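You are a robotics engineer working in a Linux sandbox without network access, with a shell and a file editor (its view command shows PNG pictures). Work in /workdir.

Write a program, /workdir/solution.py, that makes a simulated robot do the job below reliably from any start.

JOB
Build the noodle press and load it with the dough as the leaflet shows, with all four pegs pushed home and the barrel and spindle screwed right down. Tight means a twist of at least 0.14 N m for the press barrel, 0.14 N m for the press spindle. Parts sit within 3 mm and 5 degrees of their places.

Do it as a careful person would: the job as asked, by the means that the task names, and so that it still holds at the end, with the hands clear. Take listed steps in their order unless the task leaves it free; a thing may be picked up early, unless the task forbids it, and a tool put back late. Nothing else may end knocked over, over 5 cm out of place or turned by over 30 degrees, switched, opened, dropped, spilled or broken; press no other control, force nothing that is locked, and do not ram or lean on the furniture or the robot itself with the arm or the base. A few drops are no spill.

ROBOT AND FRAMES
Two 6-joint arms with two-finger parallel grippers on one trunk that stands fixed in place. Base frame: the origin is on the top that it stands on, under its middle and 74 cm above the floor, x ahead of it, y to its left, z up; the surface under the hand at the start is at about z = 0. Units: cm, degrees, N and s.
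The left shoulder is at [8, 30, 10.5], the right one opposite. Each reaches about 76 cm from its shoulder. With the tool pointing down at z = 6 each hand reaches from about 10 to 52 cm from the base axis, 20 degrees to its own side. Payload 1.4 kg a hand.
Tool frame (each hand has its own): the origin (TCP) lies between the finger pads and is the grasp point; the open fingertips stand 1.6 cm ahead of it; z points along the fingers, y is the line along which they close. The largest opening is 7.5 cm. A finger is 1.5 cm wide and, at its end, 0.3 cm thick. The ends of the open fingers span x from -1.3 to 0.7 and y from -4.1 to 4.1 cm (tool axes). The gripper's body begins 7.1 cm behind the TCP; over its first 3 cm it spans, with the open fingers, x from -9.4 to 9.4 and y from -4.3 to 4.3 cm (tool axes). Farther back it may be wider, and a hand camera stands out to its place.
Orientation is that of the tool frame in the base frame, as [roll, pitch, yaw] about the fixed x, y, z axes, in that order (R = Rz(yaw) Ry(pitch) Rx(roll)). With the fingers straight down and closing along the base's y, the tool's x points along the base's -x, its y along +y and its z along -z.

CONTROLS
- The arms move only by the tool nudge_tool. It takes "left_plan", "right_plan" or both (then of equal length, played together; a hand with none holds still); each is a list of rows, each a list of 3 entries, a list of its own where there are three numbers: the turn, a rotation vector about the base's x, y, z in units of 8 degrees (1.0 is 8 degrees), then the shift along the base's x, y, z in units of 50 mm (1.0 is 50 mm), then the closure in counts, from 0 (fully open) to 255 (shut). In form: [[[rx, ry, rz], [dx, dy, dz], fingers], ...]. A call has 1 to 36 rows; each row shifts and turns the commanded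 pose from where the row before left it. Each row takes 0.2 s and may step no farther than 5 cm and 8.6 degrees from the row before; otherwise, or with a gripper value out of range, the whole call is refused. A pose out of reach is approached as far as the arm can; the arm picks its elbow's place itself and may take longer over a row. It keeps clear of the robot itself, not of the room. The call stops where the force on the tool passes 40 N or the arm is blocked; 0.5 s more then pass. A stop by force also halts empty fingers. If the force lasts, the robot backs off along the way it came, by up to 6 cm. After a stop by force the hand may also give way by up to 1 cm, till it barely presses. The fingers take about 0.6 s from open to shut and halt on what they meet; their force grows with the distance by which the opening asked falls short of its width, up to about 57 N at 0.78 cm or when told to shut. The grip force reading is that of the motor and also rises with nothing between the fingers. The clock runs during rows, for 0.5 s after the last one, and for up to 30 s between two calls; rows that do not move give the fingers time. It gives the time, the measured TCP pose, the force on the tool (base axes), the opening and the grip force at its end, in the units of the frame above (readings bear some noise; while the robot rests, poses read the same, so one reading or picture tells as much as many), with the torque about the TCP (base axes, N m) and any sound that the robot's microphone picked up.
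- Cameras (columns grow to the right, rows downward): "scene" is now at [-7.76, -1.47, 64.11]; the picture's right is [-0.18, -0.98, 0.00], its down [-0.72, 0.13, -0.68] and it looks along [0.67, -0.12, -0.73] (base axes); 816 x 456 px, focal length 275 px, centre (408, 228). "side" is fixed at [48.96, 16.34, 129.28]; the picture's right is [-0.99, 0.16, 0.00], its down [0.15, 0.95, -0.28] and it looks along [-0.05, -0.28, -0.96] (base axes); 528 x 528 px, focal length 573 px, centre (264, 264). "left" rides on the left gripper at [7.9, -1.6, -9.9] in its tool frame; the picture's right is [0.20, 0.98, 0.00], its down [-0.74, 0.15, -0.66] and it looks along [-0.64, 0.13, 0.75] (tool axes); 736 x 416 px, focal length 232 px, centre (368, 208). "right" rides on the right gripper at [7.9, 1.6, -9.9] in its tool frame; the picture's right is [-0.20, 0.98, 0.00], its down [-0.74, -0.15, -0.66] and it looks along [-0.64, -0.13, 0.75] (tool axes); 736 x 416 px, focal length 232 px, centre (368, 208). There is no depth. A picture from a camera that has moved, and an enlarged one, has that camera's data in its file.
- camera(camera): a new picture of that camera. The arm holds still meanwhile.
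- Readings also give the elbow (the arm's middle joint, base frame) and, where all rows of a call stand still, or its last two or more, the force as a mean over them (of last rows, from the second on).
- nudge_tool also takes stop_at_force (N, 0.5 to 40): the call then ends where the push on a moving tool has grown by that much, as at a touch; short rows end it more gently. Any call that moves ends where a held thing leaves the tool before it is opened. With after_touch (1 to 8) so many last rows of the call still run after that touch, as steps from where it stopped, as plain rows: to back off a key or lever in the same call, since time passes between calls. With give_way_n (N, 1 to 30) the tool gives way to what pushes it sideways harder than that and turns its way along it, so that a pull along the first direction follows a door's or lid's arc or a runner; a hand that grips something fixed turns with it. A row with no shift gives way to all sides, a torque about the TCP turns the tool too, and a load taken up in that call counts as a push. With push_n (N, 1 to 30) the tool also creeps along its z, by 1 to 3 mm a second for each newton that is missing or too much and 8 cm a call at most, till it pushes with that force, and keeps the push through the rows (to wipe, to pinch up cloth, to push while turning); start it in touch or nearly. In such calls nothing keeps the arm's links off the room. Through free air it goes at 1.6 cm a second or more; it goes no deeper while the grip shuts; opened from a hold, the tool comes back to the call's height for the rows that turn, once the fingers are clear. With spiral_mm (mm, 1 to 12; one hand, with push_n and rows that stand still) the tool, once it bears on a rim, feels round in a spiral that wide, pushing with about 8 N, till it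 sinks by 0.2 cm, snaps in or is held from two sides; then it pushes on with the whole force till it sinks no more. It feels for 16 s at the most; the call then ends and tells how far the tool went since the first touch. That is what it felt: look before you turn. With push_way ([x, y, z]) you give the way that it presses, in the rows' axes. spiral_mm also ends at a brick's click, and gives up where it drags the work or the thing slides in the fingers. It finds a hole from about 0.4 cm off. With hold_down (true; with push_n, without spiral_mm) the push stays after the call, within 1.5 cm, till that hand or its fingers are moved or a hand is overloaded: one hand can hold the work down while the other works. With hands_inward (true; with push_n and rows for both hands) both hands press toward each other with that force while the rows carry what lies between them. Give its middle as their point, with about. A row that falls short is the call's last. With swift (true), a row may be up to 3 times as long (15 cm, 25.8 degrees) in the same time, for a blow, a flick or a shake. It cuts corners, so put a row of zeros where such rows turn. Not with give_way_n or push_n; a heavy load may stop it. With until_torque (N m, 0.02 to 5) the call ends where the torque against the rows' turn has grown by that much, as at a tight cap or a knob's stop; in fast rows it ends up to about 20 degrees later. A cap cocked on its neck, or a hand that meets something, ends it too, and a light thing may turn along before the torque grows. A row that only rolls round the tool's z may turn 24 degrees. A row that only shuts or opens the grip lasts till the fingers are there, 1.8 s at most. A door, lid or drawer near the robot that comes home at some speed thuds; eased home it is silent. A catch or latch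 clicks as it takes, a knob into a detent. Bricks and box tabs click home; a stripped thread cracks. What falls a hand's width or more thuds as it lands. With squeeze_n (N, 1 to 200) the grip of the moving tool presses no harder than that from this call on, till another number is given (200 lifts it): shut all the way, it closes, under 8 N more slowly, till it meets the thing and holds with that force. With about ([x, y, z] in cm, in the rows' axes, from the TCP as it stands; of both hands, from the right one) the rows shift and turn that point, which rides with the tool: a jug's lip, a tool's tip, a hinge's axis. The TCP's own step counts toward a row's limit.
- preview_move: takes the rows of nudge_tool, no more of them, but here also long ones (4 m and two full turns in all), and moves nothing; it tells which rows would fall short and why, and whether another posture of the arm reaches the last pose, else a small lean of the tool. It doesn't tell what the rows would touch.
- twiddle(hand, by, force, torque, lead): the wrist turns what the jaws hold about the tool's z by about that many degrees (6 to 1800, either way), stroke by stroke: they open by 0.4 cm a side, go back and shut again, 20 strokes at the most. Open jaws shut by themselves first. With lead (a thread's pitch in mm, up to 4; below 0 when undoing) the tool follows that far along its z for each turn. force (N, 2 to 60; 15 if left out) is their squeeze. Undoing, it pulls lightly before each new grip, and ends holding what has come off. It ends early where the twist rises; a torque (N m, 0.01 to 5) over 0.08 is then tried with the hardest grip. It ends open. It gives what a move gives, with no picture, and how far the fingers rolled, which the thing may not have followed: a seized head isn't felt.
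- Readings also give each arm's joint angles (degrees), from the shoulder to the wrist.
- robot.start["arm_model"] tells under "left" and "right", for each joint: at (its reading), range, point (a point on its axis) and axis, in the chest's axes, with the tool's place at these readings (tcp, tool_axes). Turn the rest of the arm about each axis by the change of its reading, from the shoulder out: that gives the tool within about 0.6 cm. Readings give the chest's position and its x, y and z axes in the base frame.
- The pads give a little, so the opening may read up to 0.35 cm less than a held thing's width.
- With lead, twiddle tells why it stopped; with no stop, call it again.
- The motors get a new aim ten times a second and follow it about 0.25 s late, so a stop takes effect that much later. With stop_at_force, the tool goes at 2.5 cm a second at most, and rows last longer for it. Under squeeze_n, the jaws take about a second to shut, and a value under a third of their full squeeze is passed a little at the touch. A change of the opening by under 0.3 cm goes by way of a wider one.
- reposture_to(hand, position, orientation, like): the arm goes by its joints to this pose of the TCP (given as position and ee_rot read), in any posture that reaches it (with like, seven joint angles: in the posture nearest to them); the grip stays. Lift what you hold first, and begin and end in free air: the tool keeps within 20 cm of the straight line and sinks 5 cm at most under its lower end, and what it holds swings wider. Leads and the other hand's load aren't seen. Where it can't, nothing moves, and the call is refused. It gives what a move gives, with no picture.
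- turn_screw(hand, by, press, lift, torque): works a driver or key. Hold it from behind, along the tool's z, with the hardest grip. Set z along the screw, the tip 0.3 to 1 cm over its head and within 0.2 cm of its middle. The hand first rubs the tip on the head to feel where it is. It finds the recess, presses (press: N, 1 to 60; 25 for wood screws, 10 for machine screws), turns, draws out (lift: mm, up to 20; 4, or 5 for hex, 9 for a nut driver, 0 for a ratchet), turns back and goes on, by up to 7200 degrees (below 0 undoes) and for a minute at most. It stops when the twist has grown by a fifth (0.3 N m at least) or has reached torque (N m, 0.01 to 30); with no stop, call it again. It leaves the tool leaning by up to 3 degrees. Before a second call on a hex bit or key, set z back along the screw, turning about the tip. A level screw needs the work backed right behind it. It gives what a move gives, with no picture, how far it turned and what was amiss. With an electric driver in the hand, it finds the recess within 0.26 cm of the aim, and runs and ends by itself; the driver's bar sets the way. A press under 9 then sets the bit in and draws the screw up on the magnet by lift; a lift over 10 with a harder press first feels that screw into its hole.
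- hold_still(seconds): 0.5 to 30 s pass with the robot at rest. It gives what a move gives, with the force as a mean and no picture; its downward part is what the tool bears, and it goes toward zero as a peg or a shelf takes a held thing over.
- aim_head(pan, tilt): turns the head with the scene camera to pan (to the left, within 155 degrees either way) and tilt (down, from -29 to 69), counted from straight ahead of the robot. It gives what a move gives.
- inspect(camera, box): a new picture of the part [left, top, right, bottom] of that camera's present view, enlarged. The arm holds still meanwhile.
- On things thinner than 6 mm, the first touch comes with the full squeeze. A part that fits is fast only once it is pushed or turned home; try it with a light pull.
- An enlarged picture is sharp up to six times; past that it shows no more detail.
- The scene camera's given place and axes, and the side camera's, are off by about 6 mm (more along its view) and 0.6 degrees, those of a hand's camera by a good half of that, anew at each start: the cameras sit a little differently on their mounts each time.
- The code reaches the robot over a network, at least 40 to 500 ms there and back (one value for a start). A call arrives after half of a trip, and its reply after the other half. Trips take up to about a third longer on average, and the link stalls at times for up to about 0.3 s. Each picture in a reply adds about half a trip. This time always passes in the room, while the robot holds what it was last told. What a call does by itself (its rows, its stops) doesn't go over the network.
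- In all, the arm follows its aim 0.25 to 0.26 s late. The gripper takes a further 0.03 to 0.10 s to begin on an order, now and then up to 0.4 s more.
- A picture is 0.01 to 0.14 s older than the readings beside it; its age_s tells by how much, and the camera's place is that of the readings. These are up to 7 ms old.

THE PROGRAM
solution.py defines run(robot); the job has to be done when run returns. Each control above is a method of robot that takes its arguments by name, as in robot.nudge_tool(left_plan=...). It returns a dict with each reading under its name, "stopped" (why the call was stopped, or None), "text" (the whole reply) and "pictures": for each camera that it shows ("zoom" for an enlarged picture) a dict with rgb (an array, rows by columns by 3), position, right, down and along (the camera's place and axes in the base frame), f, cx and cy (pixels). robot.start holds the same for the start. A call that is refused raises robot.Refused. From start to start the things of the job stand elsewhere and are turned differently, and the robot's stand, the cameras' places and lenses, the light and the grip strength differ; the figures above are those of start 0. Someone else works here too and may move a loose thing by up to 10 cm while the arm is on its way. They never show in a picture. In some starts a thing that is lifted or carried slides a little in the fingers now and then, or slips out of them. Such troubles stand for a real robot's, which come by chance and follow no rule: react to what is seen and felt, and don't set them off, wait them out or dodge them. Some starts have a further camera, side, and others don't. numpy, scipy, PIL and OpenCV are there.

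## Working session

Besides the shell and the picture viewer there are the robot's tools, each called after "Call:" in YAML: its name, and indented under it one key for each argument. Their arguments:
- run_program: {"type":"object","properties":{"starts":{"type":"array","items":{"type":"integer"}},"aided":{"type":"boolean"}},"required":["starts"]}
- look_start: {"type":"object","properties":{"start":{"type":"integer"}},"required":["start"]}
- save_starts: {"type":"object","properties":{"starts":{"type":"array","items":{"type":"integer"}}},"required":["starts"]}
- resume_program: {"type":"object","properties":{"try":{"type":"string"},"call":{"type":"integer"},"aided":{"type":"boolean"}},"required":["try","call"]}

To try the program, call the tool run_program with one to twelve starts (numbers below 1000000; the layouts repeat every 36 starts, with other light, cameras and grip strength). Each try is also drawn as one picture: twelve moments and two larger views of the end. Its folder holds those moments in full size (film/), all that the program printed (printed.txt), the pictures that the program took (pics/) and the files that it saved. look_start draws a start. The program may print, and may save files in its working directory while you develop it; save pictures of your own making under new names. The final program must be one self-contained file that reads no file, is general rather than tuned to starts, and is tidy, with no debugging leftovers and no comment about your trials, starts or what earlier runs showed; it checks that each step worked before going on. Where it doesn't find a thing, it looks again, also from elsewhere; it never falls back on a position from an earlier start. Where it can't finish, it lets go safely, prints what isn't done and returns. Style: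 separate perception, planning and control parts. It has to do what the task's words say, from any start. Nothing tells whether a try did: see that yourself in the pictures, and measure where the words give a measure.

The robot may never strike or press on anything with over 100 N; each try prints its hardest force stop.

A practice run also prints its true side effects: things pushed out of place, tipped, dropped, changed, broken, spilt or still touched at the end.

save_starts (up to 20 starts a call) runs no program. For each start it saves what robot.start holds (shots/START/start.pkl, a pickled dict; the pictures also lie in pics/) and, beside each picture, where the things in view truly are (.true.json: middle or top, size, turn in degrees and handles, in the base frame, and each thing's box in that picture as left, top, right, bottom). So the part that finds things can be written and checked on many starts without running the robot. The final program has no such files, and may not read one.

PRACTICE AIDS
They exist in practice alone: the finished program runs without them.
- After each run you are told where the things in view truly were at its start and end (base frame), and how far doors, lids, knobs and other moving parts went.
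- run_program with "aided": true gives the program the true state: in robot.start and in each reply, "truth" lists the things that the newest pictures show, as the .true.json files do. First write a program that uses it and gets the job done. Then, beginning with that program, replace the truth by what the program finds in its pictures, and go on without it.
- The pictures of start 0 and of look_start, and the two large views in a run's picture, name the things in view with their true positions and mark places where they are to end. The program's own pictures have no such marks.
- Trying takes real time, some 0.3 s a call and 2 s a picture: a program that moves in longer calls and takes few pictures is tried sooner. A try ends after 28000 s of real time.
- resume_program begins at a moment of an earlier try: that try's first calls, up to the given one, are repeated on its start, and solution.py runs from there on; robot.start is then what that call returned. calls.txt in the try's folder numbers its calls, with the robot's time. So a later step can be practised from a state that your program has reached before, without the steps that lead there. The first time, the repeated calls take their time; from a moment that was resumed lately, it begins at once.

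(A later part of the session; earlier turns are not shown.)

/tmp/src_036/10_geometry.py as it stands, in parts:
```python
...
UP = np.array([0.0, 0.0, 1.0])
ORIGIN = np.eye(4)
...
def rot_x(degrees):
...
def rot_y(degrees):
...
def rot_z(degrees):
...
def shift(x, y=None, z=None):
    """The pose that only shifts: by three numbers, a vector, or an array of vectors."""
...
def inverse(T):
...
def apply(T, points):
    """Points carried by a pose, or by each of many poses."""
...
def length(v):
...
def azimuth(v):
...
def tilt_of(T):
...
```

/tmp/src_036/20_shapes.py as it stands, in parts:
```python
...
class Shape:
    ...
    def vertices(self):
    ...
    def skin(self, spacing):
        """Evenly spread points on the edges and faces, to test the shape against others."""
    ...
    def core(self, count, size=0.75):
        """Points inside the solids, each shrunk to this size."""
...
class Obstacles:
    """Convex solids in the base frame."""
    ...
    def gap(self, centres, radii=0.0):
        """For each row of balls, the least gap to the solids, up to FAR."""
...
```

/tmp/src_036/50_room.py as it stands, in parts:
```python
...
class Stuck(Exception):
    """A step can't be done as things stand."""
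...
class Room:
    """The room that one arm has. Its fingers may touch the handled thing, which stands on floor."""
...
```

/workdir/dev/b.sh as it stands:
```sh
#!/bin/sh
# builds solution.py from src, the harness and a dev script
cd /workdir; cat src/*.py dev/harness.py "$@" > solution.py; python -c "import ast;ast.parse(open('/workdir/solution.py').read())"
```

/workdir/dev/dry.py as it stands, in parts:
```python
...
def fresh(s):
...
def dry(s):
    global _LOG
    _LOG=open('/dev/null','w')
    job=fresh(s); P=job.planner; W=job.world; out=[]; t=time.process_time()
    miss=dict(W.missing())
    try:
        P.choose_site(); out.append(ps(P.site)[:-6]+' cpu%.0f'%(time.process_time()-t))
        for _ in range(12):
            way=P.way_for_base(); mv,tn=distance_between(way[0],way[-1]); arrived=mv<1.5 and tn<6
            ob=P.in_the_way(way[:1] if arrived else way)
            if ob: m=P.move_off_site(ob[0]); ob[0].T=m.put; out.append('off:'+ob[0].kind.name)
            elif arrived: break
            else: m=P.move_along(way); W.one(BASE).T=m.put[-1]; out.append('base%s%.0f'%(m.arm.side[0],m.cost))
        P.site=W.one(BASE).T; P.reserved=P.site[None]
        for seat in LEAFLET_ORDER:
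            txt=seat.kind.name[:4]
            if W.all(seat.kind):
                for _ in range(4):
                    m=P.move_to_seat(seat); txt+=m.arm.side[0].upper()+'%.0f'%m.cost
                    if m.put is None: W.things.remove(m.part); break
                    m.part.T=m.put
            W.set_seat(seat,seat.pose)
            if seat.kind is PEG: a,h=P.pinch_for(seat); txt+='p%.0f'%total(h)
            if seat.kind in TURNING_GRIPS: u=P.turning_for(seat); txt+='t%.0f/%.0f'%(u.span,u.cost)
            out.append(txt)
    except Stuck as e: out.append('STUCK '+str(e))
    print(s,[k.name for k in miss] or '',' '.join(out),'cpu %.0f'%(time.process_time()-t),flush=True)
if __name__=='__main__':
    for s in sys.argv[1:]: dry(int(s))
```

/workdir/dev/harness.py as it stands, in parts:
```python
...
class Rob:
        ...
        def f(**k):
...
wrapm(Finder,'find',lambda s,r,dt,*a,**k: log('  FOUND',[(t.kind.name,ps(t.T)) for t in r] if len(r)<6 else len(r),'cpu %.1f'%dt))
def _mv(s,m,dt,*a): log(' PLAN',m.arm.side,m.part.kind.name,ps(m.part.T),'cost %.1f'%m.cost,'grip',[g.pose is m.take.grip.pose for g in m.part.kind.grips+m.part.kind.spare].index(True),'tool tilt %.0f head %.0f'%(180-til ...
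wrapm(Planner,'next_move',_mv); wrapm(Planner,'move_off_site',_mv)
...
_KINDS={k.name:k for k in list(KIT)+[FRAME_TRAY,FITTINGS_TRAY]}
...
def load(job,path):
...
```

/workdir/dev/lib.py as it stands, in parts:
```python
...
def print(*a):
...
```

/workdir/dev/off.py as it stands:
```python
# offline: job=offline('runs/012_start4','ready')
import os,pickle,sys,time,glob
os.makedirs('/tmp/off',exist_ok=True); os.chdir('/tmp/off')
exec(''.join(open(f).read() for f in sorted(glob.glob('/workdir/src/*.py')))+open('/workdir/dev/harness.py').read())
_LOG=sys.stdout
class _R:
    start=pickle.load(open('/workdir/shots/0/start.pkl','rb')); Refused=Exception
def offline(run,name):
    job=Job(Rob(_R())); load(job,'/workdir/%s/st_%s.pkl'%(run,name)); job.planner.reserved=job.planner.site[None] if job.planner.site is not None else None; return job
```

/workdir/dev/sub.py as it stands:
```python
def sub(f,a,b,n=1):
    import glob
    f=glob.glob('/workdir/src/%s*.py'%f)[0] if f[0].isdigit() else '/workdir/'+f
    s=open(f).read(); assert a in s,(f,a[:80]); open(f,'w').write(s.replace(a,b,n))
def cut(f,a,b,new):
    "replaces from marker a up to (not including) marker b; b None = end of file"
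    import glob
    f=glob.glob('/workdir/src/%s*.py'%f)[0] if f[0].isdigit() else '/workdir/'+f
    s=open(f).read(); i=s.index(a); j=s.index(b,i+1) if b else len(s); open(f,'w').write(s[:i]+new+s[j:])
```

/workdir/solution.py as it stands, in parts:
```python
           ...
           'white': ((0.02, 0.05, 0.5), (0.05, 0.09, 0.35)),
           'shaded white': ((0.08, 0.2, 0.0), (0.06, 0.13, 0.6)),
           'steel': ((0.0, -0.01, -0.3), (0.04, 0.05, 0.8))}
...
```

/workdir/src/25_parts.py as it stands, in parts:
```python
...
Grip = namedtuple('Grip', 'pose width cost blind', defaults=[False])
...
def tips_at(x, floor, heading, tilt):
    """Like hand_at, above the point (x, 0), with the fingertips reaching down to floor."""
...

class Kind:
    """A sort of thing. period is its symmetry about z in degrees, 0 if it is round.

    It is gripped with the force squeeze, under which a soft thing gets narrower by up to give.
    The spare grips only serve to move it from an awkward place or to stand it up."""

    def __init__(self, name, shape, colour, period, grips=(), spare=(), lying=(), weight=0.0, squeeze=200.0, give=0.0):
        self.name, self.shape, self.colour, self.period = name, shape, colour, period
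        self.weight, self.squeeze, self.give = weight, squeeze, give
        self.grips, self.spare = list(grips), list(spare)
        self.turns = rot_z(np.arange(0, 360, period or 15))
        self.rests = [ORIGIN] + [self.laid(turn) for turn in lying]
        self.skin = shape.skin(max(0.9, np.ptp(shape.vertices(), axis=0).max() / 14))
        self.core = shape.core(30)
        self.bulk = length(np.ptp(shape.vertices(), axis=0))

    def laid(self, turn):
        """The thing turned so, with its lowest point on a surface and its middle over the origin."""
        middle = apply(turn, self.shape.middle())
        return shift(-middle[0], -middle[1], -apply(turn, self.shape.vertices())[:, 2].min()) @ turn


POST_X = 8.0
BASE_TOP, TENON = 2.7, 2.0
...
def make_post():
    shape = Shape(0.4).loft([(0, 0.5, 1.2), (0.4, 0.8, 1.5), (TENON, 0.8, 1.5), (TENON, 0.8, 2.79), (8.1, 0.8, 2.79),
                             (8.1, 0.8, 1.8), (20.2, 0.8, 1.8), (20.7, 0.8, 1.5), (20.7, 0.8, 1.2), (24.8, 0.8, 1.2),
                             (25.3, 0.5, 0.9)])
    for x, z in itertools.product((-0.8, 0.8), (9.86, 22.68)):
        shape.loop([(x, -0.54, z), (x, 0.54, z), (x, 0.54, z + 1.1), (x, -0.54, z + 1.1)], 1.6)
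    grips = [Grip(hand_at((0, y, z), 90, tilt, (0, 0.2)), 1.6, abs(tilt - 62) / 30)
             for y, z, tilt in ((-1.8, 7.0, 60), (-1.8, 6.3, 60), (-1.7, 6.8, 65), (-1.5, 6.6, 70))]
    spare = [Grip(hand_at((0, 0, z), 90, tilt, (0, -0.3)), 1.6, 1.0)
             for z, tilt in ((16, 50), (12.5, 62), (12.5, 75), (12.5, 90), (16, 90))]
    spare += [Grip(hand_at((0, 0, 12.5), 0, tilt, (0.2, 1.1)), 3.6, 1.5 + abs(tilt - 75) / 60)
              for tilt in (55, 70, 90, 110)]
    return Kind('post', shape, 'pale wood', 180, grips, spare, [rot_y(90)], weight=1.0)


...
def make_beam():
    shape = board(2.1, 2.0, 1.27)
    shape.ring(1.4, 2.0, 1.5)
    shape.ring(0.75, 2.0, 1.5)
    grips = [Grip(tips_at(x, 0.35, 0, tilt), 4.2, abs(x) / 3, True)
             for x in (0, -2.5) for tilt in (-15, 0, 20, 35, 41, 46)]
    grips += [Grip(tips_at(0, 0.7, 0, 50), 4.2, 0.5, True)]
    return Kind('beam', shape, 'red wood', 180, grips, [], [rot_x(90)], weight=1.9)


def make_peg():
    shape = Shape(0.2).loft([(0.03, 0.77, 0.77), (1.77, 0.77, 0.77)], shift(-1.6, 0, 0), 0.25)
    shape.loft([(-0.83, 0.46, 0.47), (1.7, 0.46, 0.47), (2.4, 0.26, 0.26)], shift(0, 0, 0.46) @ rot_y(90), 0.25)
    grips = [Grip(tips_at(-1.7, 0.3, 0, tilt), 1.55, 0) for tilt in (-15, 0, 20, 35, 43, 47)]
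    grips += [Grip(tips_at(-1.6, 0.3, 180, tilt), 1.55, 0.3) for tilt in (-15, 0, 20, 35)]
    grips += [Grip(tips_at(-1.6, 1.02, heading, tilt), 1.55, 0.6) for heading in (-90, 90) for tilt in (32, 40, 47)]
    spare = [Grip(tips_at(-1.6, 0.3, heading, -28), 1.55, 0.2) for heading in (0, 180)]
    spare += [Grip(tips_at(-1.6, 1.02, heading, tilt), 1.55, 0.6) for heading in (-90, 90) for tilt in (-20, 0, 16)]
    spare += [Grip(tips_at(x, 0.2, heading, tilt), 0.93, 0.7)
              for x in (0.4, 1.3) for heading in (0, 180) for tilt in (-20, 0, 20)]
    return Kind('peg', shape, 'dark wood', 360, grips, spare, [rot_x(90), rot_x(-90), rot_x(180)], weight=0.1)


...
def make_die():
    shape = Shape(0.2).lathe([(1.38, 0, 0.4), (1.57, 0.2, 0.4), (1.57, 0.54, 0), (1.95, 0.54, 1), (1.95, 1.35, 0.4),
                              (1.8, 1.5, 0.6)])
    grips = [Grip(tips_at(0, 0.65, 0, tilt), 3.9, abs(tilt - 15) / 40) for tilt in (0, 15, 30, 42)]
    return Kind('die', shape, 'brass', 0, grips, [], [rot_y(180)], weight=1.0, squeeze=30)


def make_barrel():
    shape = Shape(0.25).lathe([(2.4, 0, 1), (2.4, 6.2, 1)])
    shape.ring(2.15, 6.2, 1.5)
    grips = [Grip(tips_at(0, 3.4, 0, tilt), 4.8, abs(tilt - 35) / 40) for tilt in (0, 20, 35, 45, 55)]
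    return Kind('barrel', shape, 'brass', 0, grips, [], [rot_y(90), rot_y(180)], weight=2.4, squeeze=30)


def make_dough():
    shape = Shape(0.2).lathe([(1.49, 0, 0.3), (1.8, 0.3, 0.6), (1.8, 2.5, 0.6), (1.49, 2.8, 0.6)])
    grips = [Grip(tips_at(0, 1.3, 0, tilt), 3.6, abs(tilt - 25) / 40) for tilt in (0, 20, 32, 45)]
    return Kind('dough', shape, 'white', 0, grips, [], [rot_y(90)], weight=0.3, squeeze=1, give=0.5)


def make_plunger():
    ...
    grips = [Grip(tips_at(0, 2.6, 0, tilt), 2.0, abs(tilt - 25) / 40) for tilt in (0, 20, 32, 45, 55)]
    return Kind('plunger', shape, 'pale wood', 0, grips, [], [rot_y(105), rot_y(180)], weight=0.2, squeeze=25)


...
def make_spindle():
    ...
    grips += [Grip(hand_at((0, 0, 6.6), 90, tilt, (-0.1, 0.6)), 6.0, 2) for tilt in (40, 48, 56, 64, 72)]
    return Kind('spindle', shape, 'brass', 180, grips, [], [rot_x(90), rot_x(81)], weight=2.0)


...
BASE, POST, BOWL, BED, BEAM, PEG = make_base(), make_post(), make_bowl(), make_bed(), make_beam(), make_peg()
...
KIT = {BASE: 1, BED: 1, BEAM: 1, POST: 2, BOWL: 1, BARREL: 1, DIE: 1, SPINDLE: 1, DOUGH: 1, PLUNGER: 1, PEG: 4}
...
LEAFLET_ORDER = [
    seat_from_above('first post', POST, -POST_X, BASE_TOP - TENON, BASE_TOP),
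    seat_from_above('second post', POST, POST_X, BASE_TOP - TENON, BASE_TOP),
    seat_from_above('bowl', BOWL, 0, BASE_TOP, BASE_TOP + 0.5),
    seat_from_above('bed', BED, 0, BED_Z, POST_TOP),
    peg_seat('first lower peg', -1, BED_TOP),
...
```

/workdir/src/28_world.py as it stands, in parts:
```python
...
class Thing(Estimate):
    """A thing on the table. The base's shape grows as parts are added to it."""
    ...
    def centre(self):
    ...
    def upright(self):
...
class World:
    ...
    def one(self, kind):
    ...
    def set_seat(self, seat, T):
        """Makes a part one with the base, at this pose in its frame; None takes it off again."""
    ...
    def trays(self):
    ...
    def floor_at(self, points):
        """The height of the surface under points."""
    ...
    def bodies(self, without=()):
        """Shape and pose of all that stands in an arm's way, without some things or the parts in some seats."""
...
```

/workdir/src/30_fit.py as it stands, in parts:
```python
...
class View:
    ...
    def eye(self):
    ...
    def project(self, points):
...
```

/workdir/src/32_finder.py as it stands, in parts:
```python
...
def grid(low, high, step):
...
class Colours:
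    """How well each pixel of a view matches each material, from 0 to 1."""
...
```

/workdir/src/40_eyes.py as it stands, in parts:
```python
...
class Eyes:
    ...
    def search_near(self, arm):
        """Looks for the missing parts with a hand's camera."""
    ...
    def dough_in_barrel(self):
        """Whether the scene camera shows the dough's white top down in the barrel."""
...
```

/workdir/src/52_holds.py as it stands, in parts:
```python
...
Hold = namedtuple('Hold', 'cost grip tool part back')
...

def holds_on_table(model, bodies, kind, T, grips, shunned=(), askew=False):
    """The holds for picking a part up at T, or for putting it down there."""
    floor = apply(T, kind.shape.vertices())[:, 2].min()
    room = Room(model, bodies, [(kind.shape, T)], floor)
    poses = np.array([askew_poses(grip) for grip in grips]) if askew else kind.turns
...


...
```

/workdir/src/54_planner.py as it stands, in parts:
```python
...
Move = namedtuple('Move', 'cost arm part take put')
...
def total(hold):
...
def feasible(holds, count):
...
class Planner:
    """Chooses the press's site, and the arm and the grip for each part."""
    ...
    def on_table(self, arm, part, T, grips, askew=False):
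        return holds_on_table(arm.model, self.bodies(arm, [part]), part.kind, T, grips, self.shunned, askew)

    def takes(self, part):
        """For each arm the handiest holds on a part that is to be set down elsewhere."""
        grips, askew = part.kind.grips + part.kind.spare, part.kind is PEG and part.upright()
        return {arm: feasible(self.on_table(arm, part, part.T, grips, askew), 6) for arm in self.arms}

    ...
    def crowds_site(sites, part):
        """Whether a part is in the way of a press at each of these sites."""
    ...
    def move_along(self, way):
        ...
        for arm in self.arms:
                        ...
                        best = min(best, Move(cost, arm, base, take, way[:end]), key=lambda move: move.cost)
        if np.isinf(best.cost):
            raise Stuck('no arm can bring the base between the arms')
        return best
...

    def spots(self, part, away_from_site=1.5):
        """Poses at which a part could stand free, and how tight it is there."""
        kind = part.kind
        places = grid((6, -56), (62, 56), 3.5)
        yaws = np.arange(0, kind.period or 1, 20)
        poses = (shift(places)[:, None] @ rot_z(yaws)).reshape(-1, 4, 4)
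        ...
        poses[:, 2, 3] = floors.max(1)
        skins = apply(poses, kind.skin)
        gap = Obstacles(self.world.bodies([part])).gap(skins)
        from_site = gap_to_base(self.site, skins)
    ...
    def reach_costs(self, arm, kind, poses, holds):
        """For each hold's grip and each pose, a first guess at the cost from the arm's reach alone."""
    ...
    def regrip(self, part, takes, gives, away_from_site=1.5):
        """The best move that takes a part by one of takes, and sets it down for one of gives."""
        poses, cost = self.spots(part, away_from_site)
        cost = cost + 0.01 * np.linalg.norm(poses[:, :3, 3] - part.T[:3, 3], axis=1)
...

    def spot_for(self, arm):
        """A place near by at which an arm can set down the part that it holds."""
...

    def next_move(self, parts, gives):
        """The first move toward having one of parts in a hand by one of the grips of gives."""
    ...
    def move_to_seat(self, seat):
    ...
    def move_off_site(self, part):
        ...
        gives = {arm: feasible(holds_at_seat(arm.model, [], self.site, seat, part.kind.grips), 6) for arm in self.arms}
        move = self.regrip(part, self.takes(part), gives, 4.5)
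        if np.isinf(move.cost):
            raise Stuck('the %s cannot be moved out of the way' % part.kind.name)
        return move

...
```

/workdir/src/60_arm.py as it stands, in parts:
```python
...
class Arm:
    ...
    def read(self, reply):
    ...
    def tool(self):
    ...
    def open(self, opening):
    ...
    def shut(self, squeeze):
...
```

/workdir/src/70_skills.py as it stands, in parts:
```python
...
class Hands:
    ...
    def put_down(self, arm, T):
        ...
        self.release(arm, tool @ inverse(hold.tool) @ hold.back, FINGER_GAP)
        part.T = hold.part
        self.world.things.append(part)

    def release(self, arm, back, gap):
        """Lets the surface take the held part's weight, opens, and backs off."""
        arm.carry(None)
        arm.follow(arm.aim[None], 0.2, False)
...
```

```bash
cd /workdir; cat > /tmp/ed4.py <<'E'
exec(open('/workdir/dev/sub.py').read())
cut('25','class Kind:','POST_X = 8.0','''LEANS = (-28, -18, 0, 20, 36, 46)      # how far the tool can lean when its fingertips are at the table

# A way in which a part may lie after a fall: its turn, and the point and the axis on it where the fingers shut.
Fall = namedtuple('Fall', 'turn point axis width')


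def grips_from_above(rest, fall):
    x, y, z = apply(rest, fall.point)
    heading = azimuth(rest[:3, :3] @ fall.axis) + 90
    return [Grip(inverse(rest) @ shift(x, y, 0) @ tips_at(0, max(z - 1.0, 0.25), heading + turn, lean), fall.width, 0.5)
            for turn in (0, 180) for lean in LEANS]


class Kind:
    """A sort of thing. period is its symmetry about z in degrees, 0 if it is round.

    It is gripped with the force squeeze, under which a soft thing gets narrower by up to give.
    The spare grips only serve to move it from an awkward place, the rescue grips to stand it up."""

    def __init__(self, name, shape, colour, period, grips=(), spare=(), falls=(), weight=0.0, squeeze=200.0, give=0.0):
        self.name, self.shape, self.colour, self.period = name, shape, colour, period
        self.weight, self.squeeze, self.give = weight, squeeze, give
        self.grips, self.spare = list(grips), list(spare)
        self.turns = rot_z(np.arange(0, 360, period or 15))
        self.rests = [ORIGIN] + [self.laid(fall.turn) for fall in falls]
        self.rescue = [grip for rest, fall in zip(self.rests[1:], falls) for grip in grips_from_above(rest, fall)]
        self.skin = shape.skin(max(0.9, np.ptp(shape.vertices(), axis=0).max() / 14))
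        self.core = shape.core(30)
        self.bulk = length(np.ptp(shape.vertices(), axis=0))

    def laid(self, turn):
        """The thing turned so, with its lowest point on a surface and its middle over the origin."""
        middle = apply(turn, self.shape.middle())
        return shift(-middle[0], -middle[1], -apply(turn, self.shape.vertices())[:, 2].min()) @ turn

    def hanging(self, grip):
        """The poses in which the thing comes down to a surface in a grip, the most upright first."""
        poses = [tips_at(0, 0.3, 0, lean) @ inverse(grip.pose) for lean in LEANS]
        lows = [apply(T, self.shape.vertices())[:, 2].min() for T in poses]
        return sorted((shift(0, 0, max(-low, 0)) @ T for T, low in zip(poses, lows)), key=tilt_of)


X, Y, Z = np.eye(3)
''')
sub('25',"grips, spare, [rot_y(90)], weight=1.0)","grips, spare, [Fall(rot_y(90), (0, 0, 11), Y, 3.6)], weight=1.0)")
sub('25',"grips, [], [rot_x(90)], weight=1.9)","grips, [], [Fall(rot_x(90), (0, 1, 1), Z, 2.0)], weight=1.9)")
sub('25',"    return Kind('peg', shape, 'dark wood', 360, grips, spare, [rot_x(90), rot_x(-90), rot_x(180)], weight=0.1)",
"""    falls = [Fall(rot_y(nose) @ rot_x(roll), (0, 0, 0.55), X, 4.77) for roll, nose in ((90, 4), (-90, 4), (180, 0), (180, 18))]
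    falls += [Fall(rot_y(-90), (0.6, 0, 0.46), Y, 0.93)]
    return Kind('peg', shape, 'dark wood', 360, grips, spare, falls, weight=0.1)""")
sub('25',"grips, [], [rot_y(180)], weight=1.0, squeeze=30)","grips, [], [Fall(rot_y(180), (0, 0, 0.9), Y, 3.9)], weight=1.0, squeeze=30)")
sub('25',"grips, [], [rot_y(90), rot_y(180)], weight=2.4","grips, [], [Fall(rot_y(90), (0, 0, 3.6), Y, 4.8)], weight=2.4")
sub('25',"grips, [], [rot_y(90)], weight=0.3","grips, [], [Fall(rot_y(90), (0, 0, 1.4), Y, 3.6)], weight=0.3")
sub('25',"grips, [], [rot_y(105), rot_y(180)], weight=0.2","grips, [], [Fall(rot_y(105), (0, 0, 2.8), Y, 2.0)], weight=0.2")
sub('25',"    return Kind('spindle', shape, 'brass', 180, grips, [], [rot_x(90), rot_x(81)], weight=2.0)",
"""    falls = [Fall(rot_x(angle), (0, 0, 6.6), X, 6.0) for angle in (90, 81)]
    return Kind('spindle', shape, 'brass', 180, grips, [], falls, weight=2.0)""")
# holds
cut('52','def holds_on_table(','    room = Room(model, bodies, [(kind.shape, T)], floor)','''def holds_on_table(model, bodies, floor, kind, T, grips, shunned=(), askew=False):
    """The holds for picking a part up at T, or for putting it down there."""
''')
sub('54',"""        return holds_on_table(arm.model, self.bodies(arm, [part]), part.kind, T, grips, self.shunned, askew)
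""","""        floor = min(apply(T, part.kind.shape.vertices())[:, 2].min(), self.world.floor_at(T[:3, 3]) + 0.15)
        return holds_on_table(arm.model, self.bodies(arm, [part]), floor, part.kind, T, grips, self.shunned, askew)
""")
sub('54',"""        grips, askew = part.kind.grips + part.kind.spare, part.kind is PEG and part.upright()
""","""        kind = part.kind
        grips, askew = kind.grips + kind.spare + kind.rescue * (not part.upright()), kind is PEG and part.upright()
""")
cut('54',"    def spots(self","        skins = apply(poses, kind.skin)\n        gap = Obstacles(self.world.bodies([part]))",'''    def spots(self, part, rest, away_from_site=1.5):
        """Poses at which a part could rest so with room round it, and how tight it is there."""
        kind = part.kind
        yaws = np.arange(0, (kind.period or 1) if rest is ORIGIN else 360, 20)
        poses = (shift(grid((6, -56), (62, 56), 3.5))[:, None] @ rot_z(yaws) @ rest).reshape(-1, 4, 4)
        floors = self.world.floor_at(apply(poses, kind.skin))
        poses[:, 2, 3] += floors.max(1)
''')
sub('54',"self.spots(part, away_from_site)","self.spots(part, ORIGIN, away_from_site)")
cut('54',"    def spot_for(self, arm):","    def next_move(",'''    def spot_near(self, point, arm, part, grip, rest):
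        """A pose near a point at which an arm can set a part down so, or None."""
        poses, cost = self.spots(part, rest, -20 if part.kind is BASE else 1.5)
        cost = cost + 0.05 * np.linalg.norm(poses[:, :3, 3] - point, axis=1)
        cost += self.reach_costs(arm, part.kind, poses, [Hold(0, grip, None, None, None)])[0]
        options = ((self.on_table(arm, part, poses[k], [grip])[0].cost, poses[k]) for k in np.argsort(cost)[:40])
        return next((T for cost, T in options if np.isfinite(cost)), None)

    def spot_for(self, arm):
        """A pose near by at which an arm can set down the part that it holds, upright if it can."""
        part = arm.held
        for rest in [ORIGIN] + part.kind.hanging(arm.grip):
            spot = self.spot_near(arm.tool[:3, 3], arm, part, arm.grip, rest)
            if spot is not None:
                return spot
        raise Stuck('there is no place to set the %s down' % part.kind.name)

    def righting(self, part):
        """The move that turns a fallen part as far upright as a hand can; let go, it tips the rest of the way."""
        grips = part.kind.rescue + part.kind.grips + part.kind.spare
        options = [Move(total(take) + tilt_of(rest) / 8, arm, part, take, rest) for arm in self.arms
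                   for take in feasible(self.on_table(arm, part, part.T, grips), 30)
                   for rest in part.kind.hanging(take.grip)[:3]]
        for move in sorted(options, key=lambda move: move.cost)[:12]:
            spot = self.spot_near(np.array([30, 0.5 * part.centre[1], 0]), move.arm, part, move.take.grip, move.put)
            if spot is not None:
                return move._replace(put=spot)
        return Move(np.inf, None, part, None, None)

''')
sub('54',"""        if np.isinf(best.cost):
            raise Stuck('no arm can take the %s and bring it to its place'""","""        for part in parts:
            if np.isinf(best.cost) and not part.upright():
                best = self.righting(part)
        if np.isinf(best.cost):
            raise Stuck('no arm can take the %s and bring it to its place'""")
sub('54',"""        move = self.regrip(part, self.takes(part), gives, 4.5)
""","""        move = self.regrip(part, self.takes(part), gives, 4.5)
        if np.isinf(move.cost) and not part.upright():
            move = self.righting(part)
""")
sub('70',"""        part.T = hold.part
        self.world.things.append(part)
""","""        part.T = hold.part
        if tilt_of(part.T) < 1:
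            self.world.things.append(part)
        else:
            self.eyes.search_near(arm)
""")
sub('80',"        for _ in range(4):\n            move = self.planner.move_to_seat(seat)","        for _ in range(6):\n            move = self.planner.move_to_seat(seat)")
sub('dev/harness.py',"m.part.kind.grips+m.part.kind.spare]","m.part.kind.grips+m.part.kind.spare+m.part.kind.rescue]")
E
python /tmp/ed4.py; grep -n "\bX\b\|\bY\b\|\bZ\b" src/*.py | grep -v "^src/25" | head; cat > dev/dry2.py <<'E'
exec(open('/workdir/dev/dry.py').read().split("if __name__")[0])
_LOG=open('/dev/null','w')
rnd=np.random.default_rng(int(sys.argv[1]))
def settle(kind,T):
    "the rest that a tilted part falls into"
    best=max(kind.rests,key=lambda r:max((r@u)[2,:3]@T[2,:3] for u in kind.turns))
    u=max(kind.turns,key=lambda u:(best@u)[2,:3]@T[2,:3]); R=best@u
    ys=rot_z(np.arange(0,360,3.)); k=np.argmax(np.sum((ys@R)[:,:3,:3]*T[:3,:3],(1,2)))
    c=apply(T,kind.shape.middle()); return shift(c[0],c[1],0)@ys[k]@R
for name in sys.argv[3:]:
  kind=_KINDS[name]
  for ri,rest in enumerate(kind.rests):
    res=[]
    for n in range(int(sys.argv[2])):
        job=fresh(int(rnd.integers(26))); P=job.planner; W=job.world
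        seat=[s for s in LEAFLET_ORDER if s.kind is kind]; seat=seat[rnd.integers(len(seat))]; k=LEAFLET_ORDER.index(seat)
        ys=[t.T[1,3] for t in W.trays()]; y=np.mean(ys)*.6
        W.one(BASE).T=P.site=shift(34,y,0)@rot_z(90+.7*azimuth((28,y))); P.reserved=P.site[None]
        for s in LEAFLET_ORDER[:k]: W.things.remove(W.one(s.kind)); W.set_seat(s,s.pose)
        for t in list(W.things):
            if t.kind is kind or (t.kind in KIT and t.kind is not BASE and P.crowds_site(P.site,t)): W.things.remove(t)
        while 1:
            T=shift(rnd.uniform(20,50),rnd.uniform(-45,45),0)@rot_z(rnd.uniform(0,360))@rest
            sk=apply(T,kind.skin); f=W.floor_at(sk)
            if np.ptp(f)==0 and Obstacles(W.bodies()).gap(sk[None]+f.max()*UP)[0]>.3: break
        T[2,3]+=f.max(); part=Thing(kind,T); W.things.append(part); txt=''; t=time.process_time()
        try:
            for _ in range(6):
                m=P.move_to_seat(seat); txt+=m.arm.side[0].upper()
                if m.put is None: break
                txt+='%.0f'%tilt_of(m.put) if tilt_of(m.put)>1 else '.'
                part.T=settle(kind,m.put) if tilt_of(m.put)>1 else m.put
                if tilt_of(m.put)>1: part.T[2,3]+=W.floor_at(part.centre)
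            else: txt+='!LOOP'
        except Stuck as e: txt+='!STUCK(%.0f,%.0f g%.1f)'%(*part.T[:2,3],Obstacles(W.bodies([part])).gap(apply(part.T,kind.skin)[None])[0])
        res.append(txt)
    print(name,ri,'t%.0f'%tilt_of(rest),' '.join(res),flush=True)
E
export OMP_NUM_THREADS=1; (timeout 500 python dev/dry2.py 1 14 post barrel dough plunger spindle > /tmp/d1.txt 2>&1 &) ; timeout 500 python dev/dry2.py 2 14 peg beam die bed bowl > /tmp/d2.txt 2>&1; sleep 5; cat /tmp/d1.txt /tmp/d2.txt | cut -c1-330
```

```text
post 0 t0 !STUCK(49,-32 g2.0) R L L L L.L L L L.R R.R L !STUCK(49,-31 g0.9) L.L !STUCK(48,29 g1.4)
post 1 t90 L.L L.L L.L L.L R16!STUCK(35,-7 g3.0) R.R R62R.R L.L L16!STUCK(34,32 g3.0) R.L R.L L.L L44L L.L
barrel 0 t0 R L R R L R R L R L L R R R
barrel 1 t90 R26L L L26L R.L R.L R R R.L L.L R44R R16L R.L L44L L
dough 0 t0 L L R L L R.R R L L R L R L R
dough 1 t90 R16R R16L R16R R16R R16L R16L L16R R16L R44L R26R L16R L26L L44R !STUCK(49,8 g3.0)
plunger 0 t0 R R L L R R R L R R R.L L R L
plunger 1 t105 R95R31L R41L L31L L31L R31L R31L R59R31L R41R R31L R57R95R31R R31L !STUCK(40,-26 g2.6) L31L R31R
spindle 0 t0 R R L L L R.L R L R L R L L L
spindle 1 t90 L L L R R53R R53R55R L53L L44L R R44L.R R R42L.R L R.L
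spindle 2 t81 L53L R R.L L R44R !STUCK(51,5 g2.7) R R35R L L L.R R.L L R
peg 0 t0 !STUCK(22,-20 g3.0) R.R R.L L.R R.L R.R R.L R.R L R.L R.R L R L.L
peg 1 t90 R64L16!STUCK(27,-3 g3.0) R26R.R L16L R44R.L R44R L16L.L R16L L16L L16R L44L.L R16R R44L R16L.L R44R.L
peg 2 t90 L44!STUCK(20,10 g3.0) R16R L16L.L L16L.R R16R.L L16L.R R16R.L L16L.R R16L L26L R16R.L !STUCK(23,-32 g0.6) R16R.R L62L44R.L
peg 3 t180 L106L16L.R !STUCK(28,-31 g0.6) R106R16!STUCK(30,-3 g3.0) R106R16R.L R106L16R R106R16R.L L106L16L R132R62R44R R106L26R L106R26L.R L106L16L.L L106L16L.L R106R16R.L !STUCK(45,-14 g3.0)
peg 4 t162 L131L26L.R L105L64R16R !STUCK(30,-37 g0.7) L105L26R.R R131R26R L115L16L.L R105R16L R105R16L L105L16L L105R16!STUCK(27,-0 g3.0) L105L16R L105L16L !STUCK(29,21 g0.8) R105R16R
peg 5 t90 R16R R16R L64L26L R26R.L L16L.R R16L.R L16R L16L.R R16R.R L26L.R R16R.L L26L.R L16L.R L16L.R
beam 0 t0 L.R L.R L.R !STUCK(48,9 g3.0) !STUCK(37,-6 g0.5) L.R R R R.L L R L.R R.L L
beam 1 t90 L90R90L90L90R90L90!LOOP R90R90L90R90R90L90!LOOP L90L90L90L90L90L90!LOOP L90L90L90L90L90L90!LOOP R90R90L90R90L90R90!LOOP L90L90R90L90R90L90!LOOP R90R90R90L90R90R90!LOOP L90R90L90L90R90L90!LOOP R90R90R90L90R90R90!LOOP L90L90R90L90L90R90!LOOP L90L90L90L90R90L90!LOOP L90R90L90L90R90L90!LOOP L90R90L90L90R90L90!LOOP L90L90L
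die 0 t0 L L L L R R R R R R L L R L
```

```bash
cd /workdir; cat /tmp/d2.txt | tail -4 | cut -c1-200; cat > /tmp/ed5.py <<'E'
exec(open('/workdir/dev/sub.py').read())
cut('54',"    def righting(self, part):","    def next_move(",'''    def rescue(self, part):
        """A move that brings a part before an arm, as nearly upright as may be; let go, it tips the rest of the way."""
        kind = part.kind
        options = [Move(total(take) + tilt_of(rest) / 8, arm, part, take, rest) for arm in self.arms
                   for take in feasible(self.on_table(arm, part, part.T, kind.grips + kind.spare + kind.rescue), 30)
                   for rest in kind.hanging(take.grip)[:3]]
        for move in sorted(options, key=lambda move: move.cost)[:12]:
            spot = self.spot_near(move.arm.linkage.foot * [1, 0.9, 0] + 28 * X, move.arm, part, move.take.grip, move.put)
            if spot is not None:
                return move._replace(put=spot)
        return Move(np.inf, None, part, None, None)

''')
sub('54',"""            if np.isinf(best.cost) and not part.upright():
                best = self.righting(part)
""","""            if np.isinf(best.cost):
                best = self.rescue(part)
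""")
sub('54',"""        if np.isinf(move.cost) and not part.upright():
            move = self.righting(part)
""","""        if np.isinf(move.cost):
            move = self.rescue(part)
""")
sub('54',"cost = cost + 0.05 * np.linalg.norm(poses[:, :3, 3] - point, axis=1)","cost = cost + 0.08 * np.linalg.norm(poses[:, :3, 3] - point, axis=1)")
sub('25',"""        return sorted((shift(0, 0, max(-low, 0)) @ T for T, low in zip(poses, lows)), key=tilt_of)""",
"""        poses = [shift(0, 0, max(-low, 0)) @ T for T, low in zip(poses, lows)]
        return [ORIGIN] * any(tilt_of(T) < 15 for T in poses) + sorted(poses, key=tilt_of)""")
sub('54',"for rest in [ORIGIN] + part.kind.hanging(arm.grip):","for rest in [ORIGIN] + part.kind.hanging(arm.grip):")
sub('25',"grips, [], [Fall(rot_x(90), (0, 1, 1), Z, 2.0)], weight=1.9)","grips, [], [Fall(rot_x(90), (0, 1, 1), Z, 2.0)], weight=1.9)")
E
python /tmp/ed5.py; export OMP_NUM_THREADS=1; (timeout 500 python dev/dry2.py 1 14 post spindle plunger > /tmp/d1.txt 2>&1 &) ; timeout 500 python dev/dry2.py 2 14 peg > /tmp/d2.txt 2>&1; sleep 5; cat /tmp/d1.txt /tmp/d2.txt | cut -c1-330
```

```text
peg 5 t90 R16R R16R L64L26L R26R.L L16L.R R16L.R L16R L16L.R R16R.R L26L.R R16R.L L26L.R L16L.R L16L.R
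beam 0 t0 L.R L.R L.R !STUCK(48,9 g3.0) !STUCK(37,-6 g0.5) L.R R R R.L L R L.R R.L L
beam 1 t90 L90R90L90L90R90L90!LOOP R90R90L90R90R90L90!LOOP L90L90L90L90L90L90!LOOP L90L90L90L90L90L90!LOOP R90R90L90R90L90R90!LOOP L90L90R90L90R90L90!LOOP R90R90R90L90R90R90!LOOP L90R90L90L90R90L90!LO
die 0 t0 L L L L R R R R R R L L R L
post 0 t0 !STUCK(49,-32 g2.0) R L L L L.L L L L.R R.R L R16L.R.R.R.R.!LOOP L.L L.R.R.R.R.R.!LOOP
post 1 t90 L.L L.L L.L L.L R16R.R.R.R.R.!LOOP R.R R62R.R L.L L16L.L.L.L.L.!LOOP R.L R.L L.L L44R L.L
spindle 0 t0 R.L R.L R R L R R.R R L L R R L L
spindle 1 t90 R71R17L R.R L80L L.L R44R L.R L42L R64R R44R L.R R44R R L R64R
spindle 2 t81 L.L R L.L L L L R.L L.L R62R R35L L L35L L R.R
plunger 0 t0 R L R L R L L L L L R R R R
plunger 1 t105 R59L31L R31R L31L L57R31R L59L31L !STUCK(50,8 g2.4) R31L R41R L31R L57L31L R31R L31L R31L L59R31R
peg 0 t0 R.R.R.R.R.R.!LOOP R.R R.L L.R R.L R.R R.L R.R L R.L R.R L R L.L
peg 1 t90 R64R16R.R.R.R.!LOOP R26R.R L16L.L R44R.L R44R L16L.L R16R.L L16L L16L.R L44L.L R16R R44R.L R16R.L R44R.L
peg 2 t90 L44L.L.L.L.L.!LOOP R16R.R L16L L16L.R R16R.L L16L.R R16R.L L16L.R R16R.L L26L R16R.L !STUCK(23,-32 g0.6) R16R.R L62L42L.L
peg 3 t180 L106L26L.R !STUCK(28,-31 g0.6) R106R26R.R.R.R.!LOOP R106R64R64R64R64R64!LOOP R106R16R R106R16R.L L106L16L R132R62R62R62R62R62!LOOP R106R16R L106L16L.R L106L26L L106L16L.L R106R16R.L !STUCK(45,-14 g3.0)
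peg 4 t162 L131L16L.R L105L26L.R !STUCK(30,-37 g0.7) L105L44L.R R131R62R62R62R62R62!LOOP L115R16R.L R105R16R.L R105R16R.L L105L16L L105L26L.L.L.L.!LOOP L105L16L.R L105L16L !STUCK(29,21 g0.8) R105R16R
peg 5 t90 R16R R16R L64L16L.L R26R.L L16R R16R.R L16R L16L.R R16R.R L26L.R R16L L26L.R L16R L16L.R
```

```bash
cd /workdir; python - <<'E'
exec(open('/workdir/dev/sub.py').read())
sub('54',"""            if np.isinf(best.cost):
                best = self.rescue(part)
""","""            if np.isinf(best.cost) and any(ends.values()):
                best = self.rescue(part)
""")
E
cat > /tmp/t.py <<'E'
exec(open('/workdir/dev/sv.py').read())
ims=[]
for st in (0,1,8):
    for name in ('s07','s08'):
        job=offline('runs/036_start%d'%st,'t07'); 
        for a in job.arms: a.q=a.aim=Planner.PARK.copy()
        p=pickle.load(open('/workdir/runs/036_start%d/head_%s.pkl'%(st,name),'rb'))
        job.eyes.enlarged=lambda *a:p
        m0=Colours.match
        def m(s,c,pts):
            px=s.view.project(pts)[0]; cells=np.round(px).astype(int); r,g,b=(s.logs[cells[:,1],cells[:,0]]-s.grey).T
            print(st,name,len(px),'rg',np.percentile(r-g,[10,50,90]),'gb',np.percentile(g-b,[10,50,90]),'g',np.percentile(g,[10,50,90]),m0(s,c,pts).mean(),s.grey)
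            im=s.view.rgb.copy(); c0=cells.mean(0).astype(int); o=im[c0[1]-45:c0[1]+45,c0[0]-45:c0[0]+45].copy(); im[cells[:,1],cells[:,0]]=(0,255,0)
            ims.append(cv2.resize(np.r_[o,im[c0[1]-45:c0[1]+45,c0[0]-45:c0[0]+45]],None,fx=2.5,fy=2.5))
            return m0(s,c,pts)
        Colours.match=m; _LOG=open('/dev/null','w'); job.eyes.dough_in_barrel(); Colours.match=m0
cv2.imwrite('/workdir/pics/a.jpg',np.concatenate(ims,1)[...,::-1])
E
OMP_NUM_THREADS=1 python /tmp/t.py
```

```text
0 s07 85 rg [0.57 0.65 0.83] gb [1.29 1.74 2.02] g [-1.74 -1.27 -0.96] 1.1839798e-05 [4.73 4.7  4.65]
0 s08 85 rg [0.01 0.02 0.06] gb [0.04 0.06 0.08] g [-0.45 -0.31 -0.26] 0.8976029 [4.73 4.7  4.64]
1 s07 79 rg [0.55 0.64 0.76] gb [1.75 2.14 2.42] g [-1.43 -1.22 -0.91] 9.25948e-06 [4.96 4.98 4.94]
1 s08 80 rg [0.01 0.02 0.05] gb [0.03 0.03 0.08] g [-0.13  0.07  0.13] 0.8490267 [4.96 4.98 4.94]
8 s07 66 rg [0.38 0.79 0.88] gb [1.01 1.3  1.45] g [-1.82 -1.59 -0.71] 0.00013077618 [4.59 4.53 4.44]
8 s08 66 rg [0.   0.01 0.02] gb [0.03 0.04 0.05] g [-0.09  0.24  0.37] 0.78250194 [4.59 4.53 4.44]
```

View /workdir/pics/a.jpg

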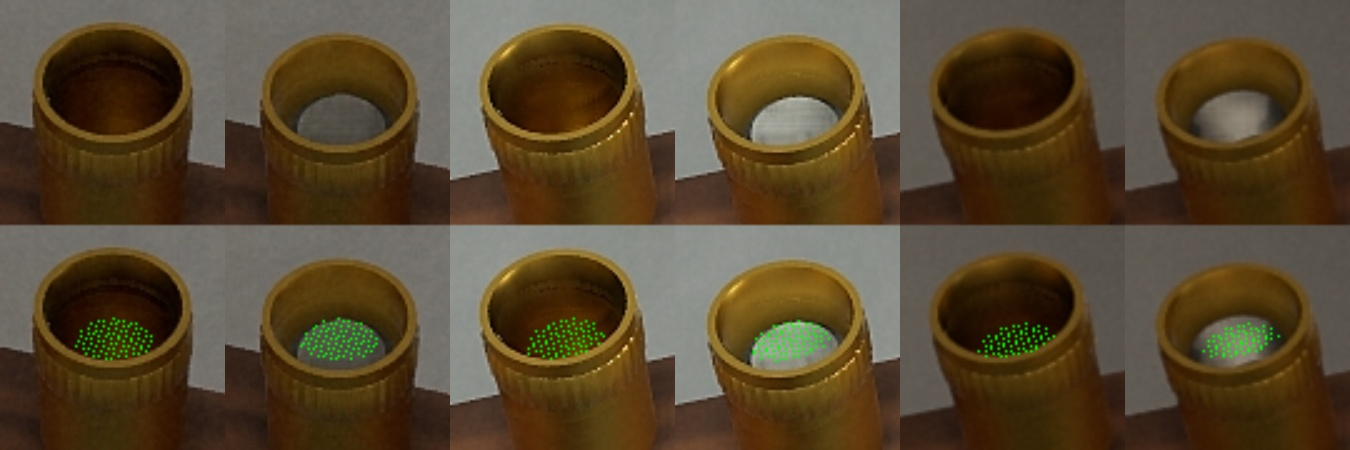

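```bash
cd /workdir; python - <<'E'
exec(open('/workdir/dev/sub.py').read())
sub('32',"((0.08, 0.2, 0.0), (0.06, 0.13, 0.6))","((0.02, 0.05, 0.0), (0.1, 0.2, 0.8))")
E
dev/b.sh dev/r1.py; python -m pyflakes solution.py 2>/dev/null | head; rm -rf runs/00* runs/01*/pics runs/02*/pics
```

```text
(no output)
```

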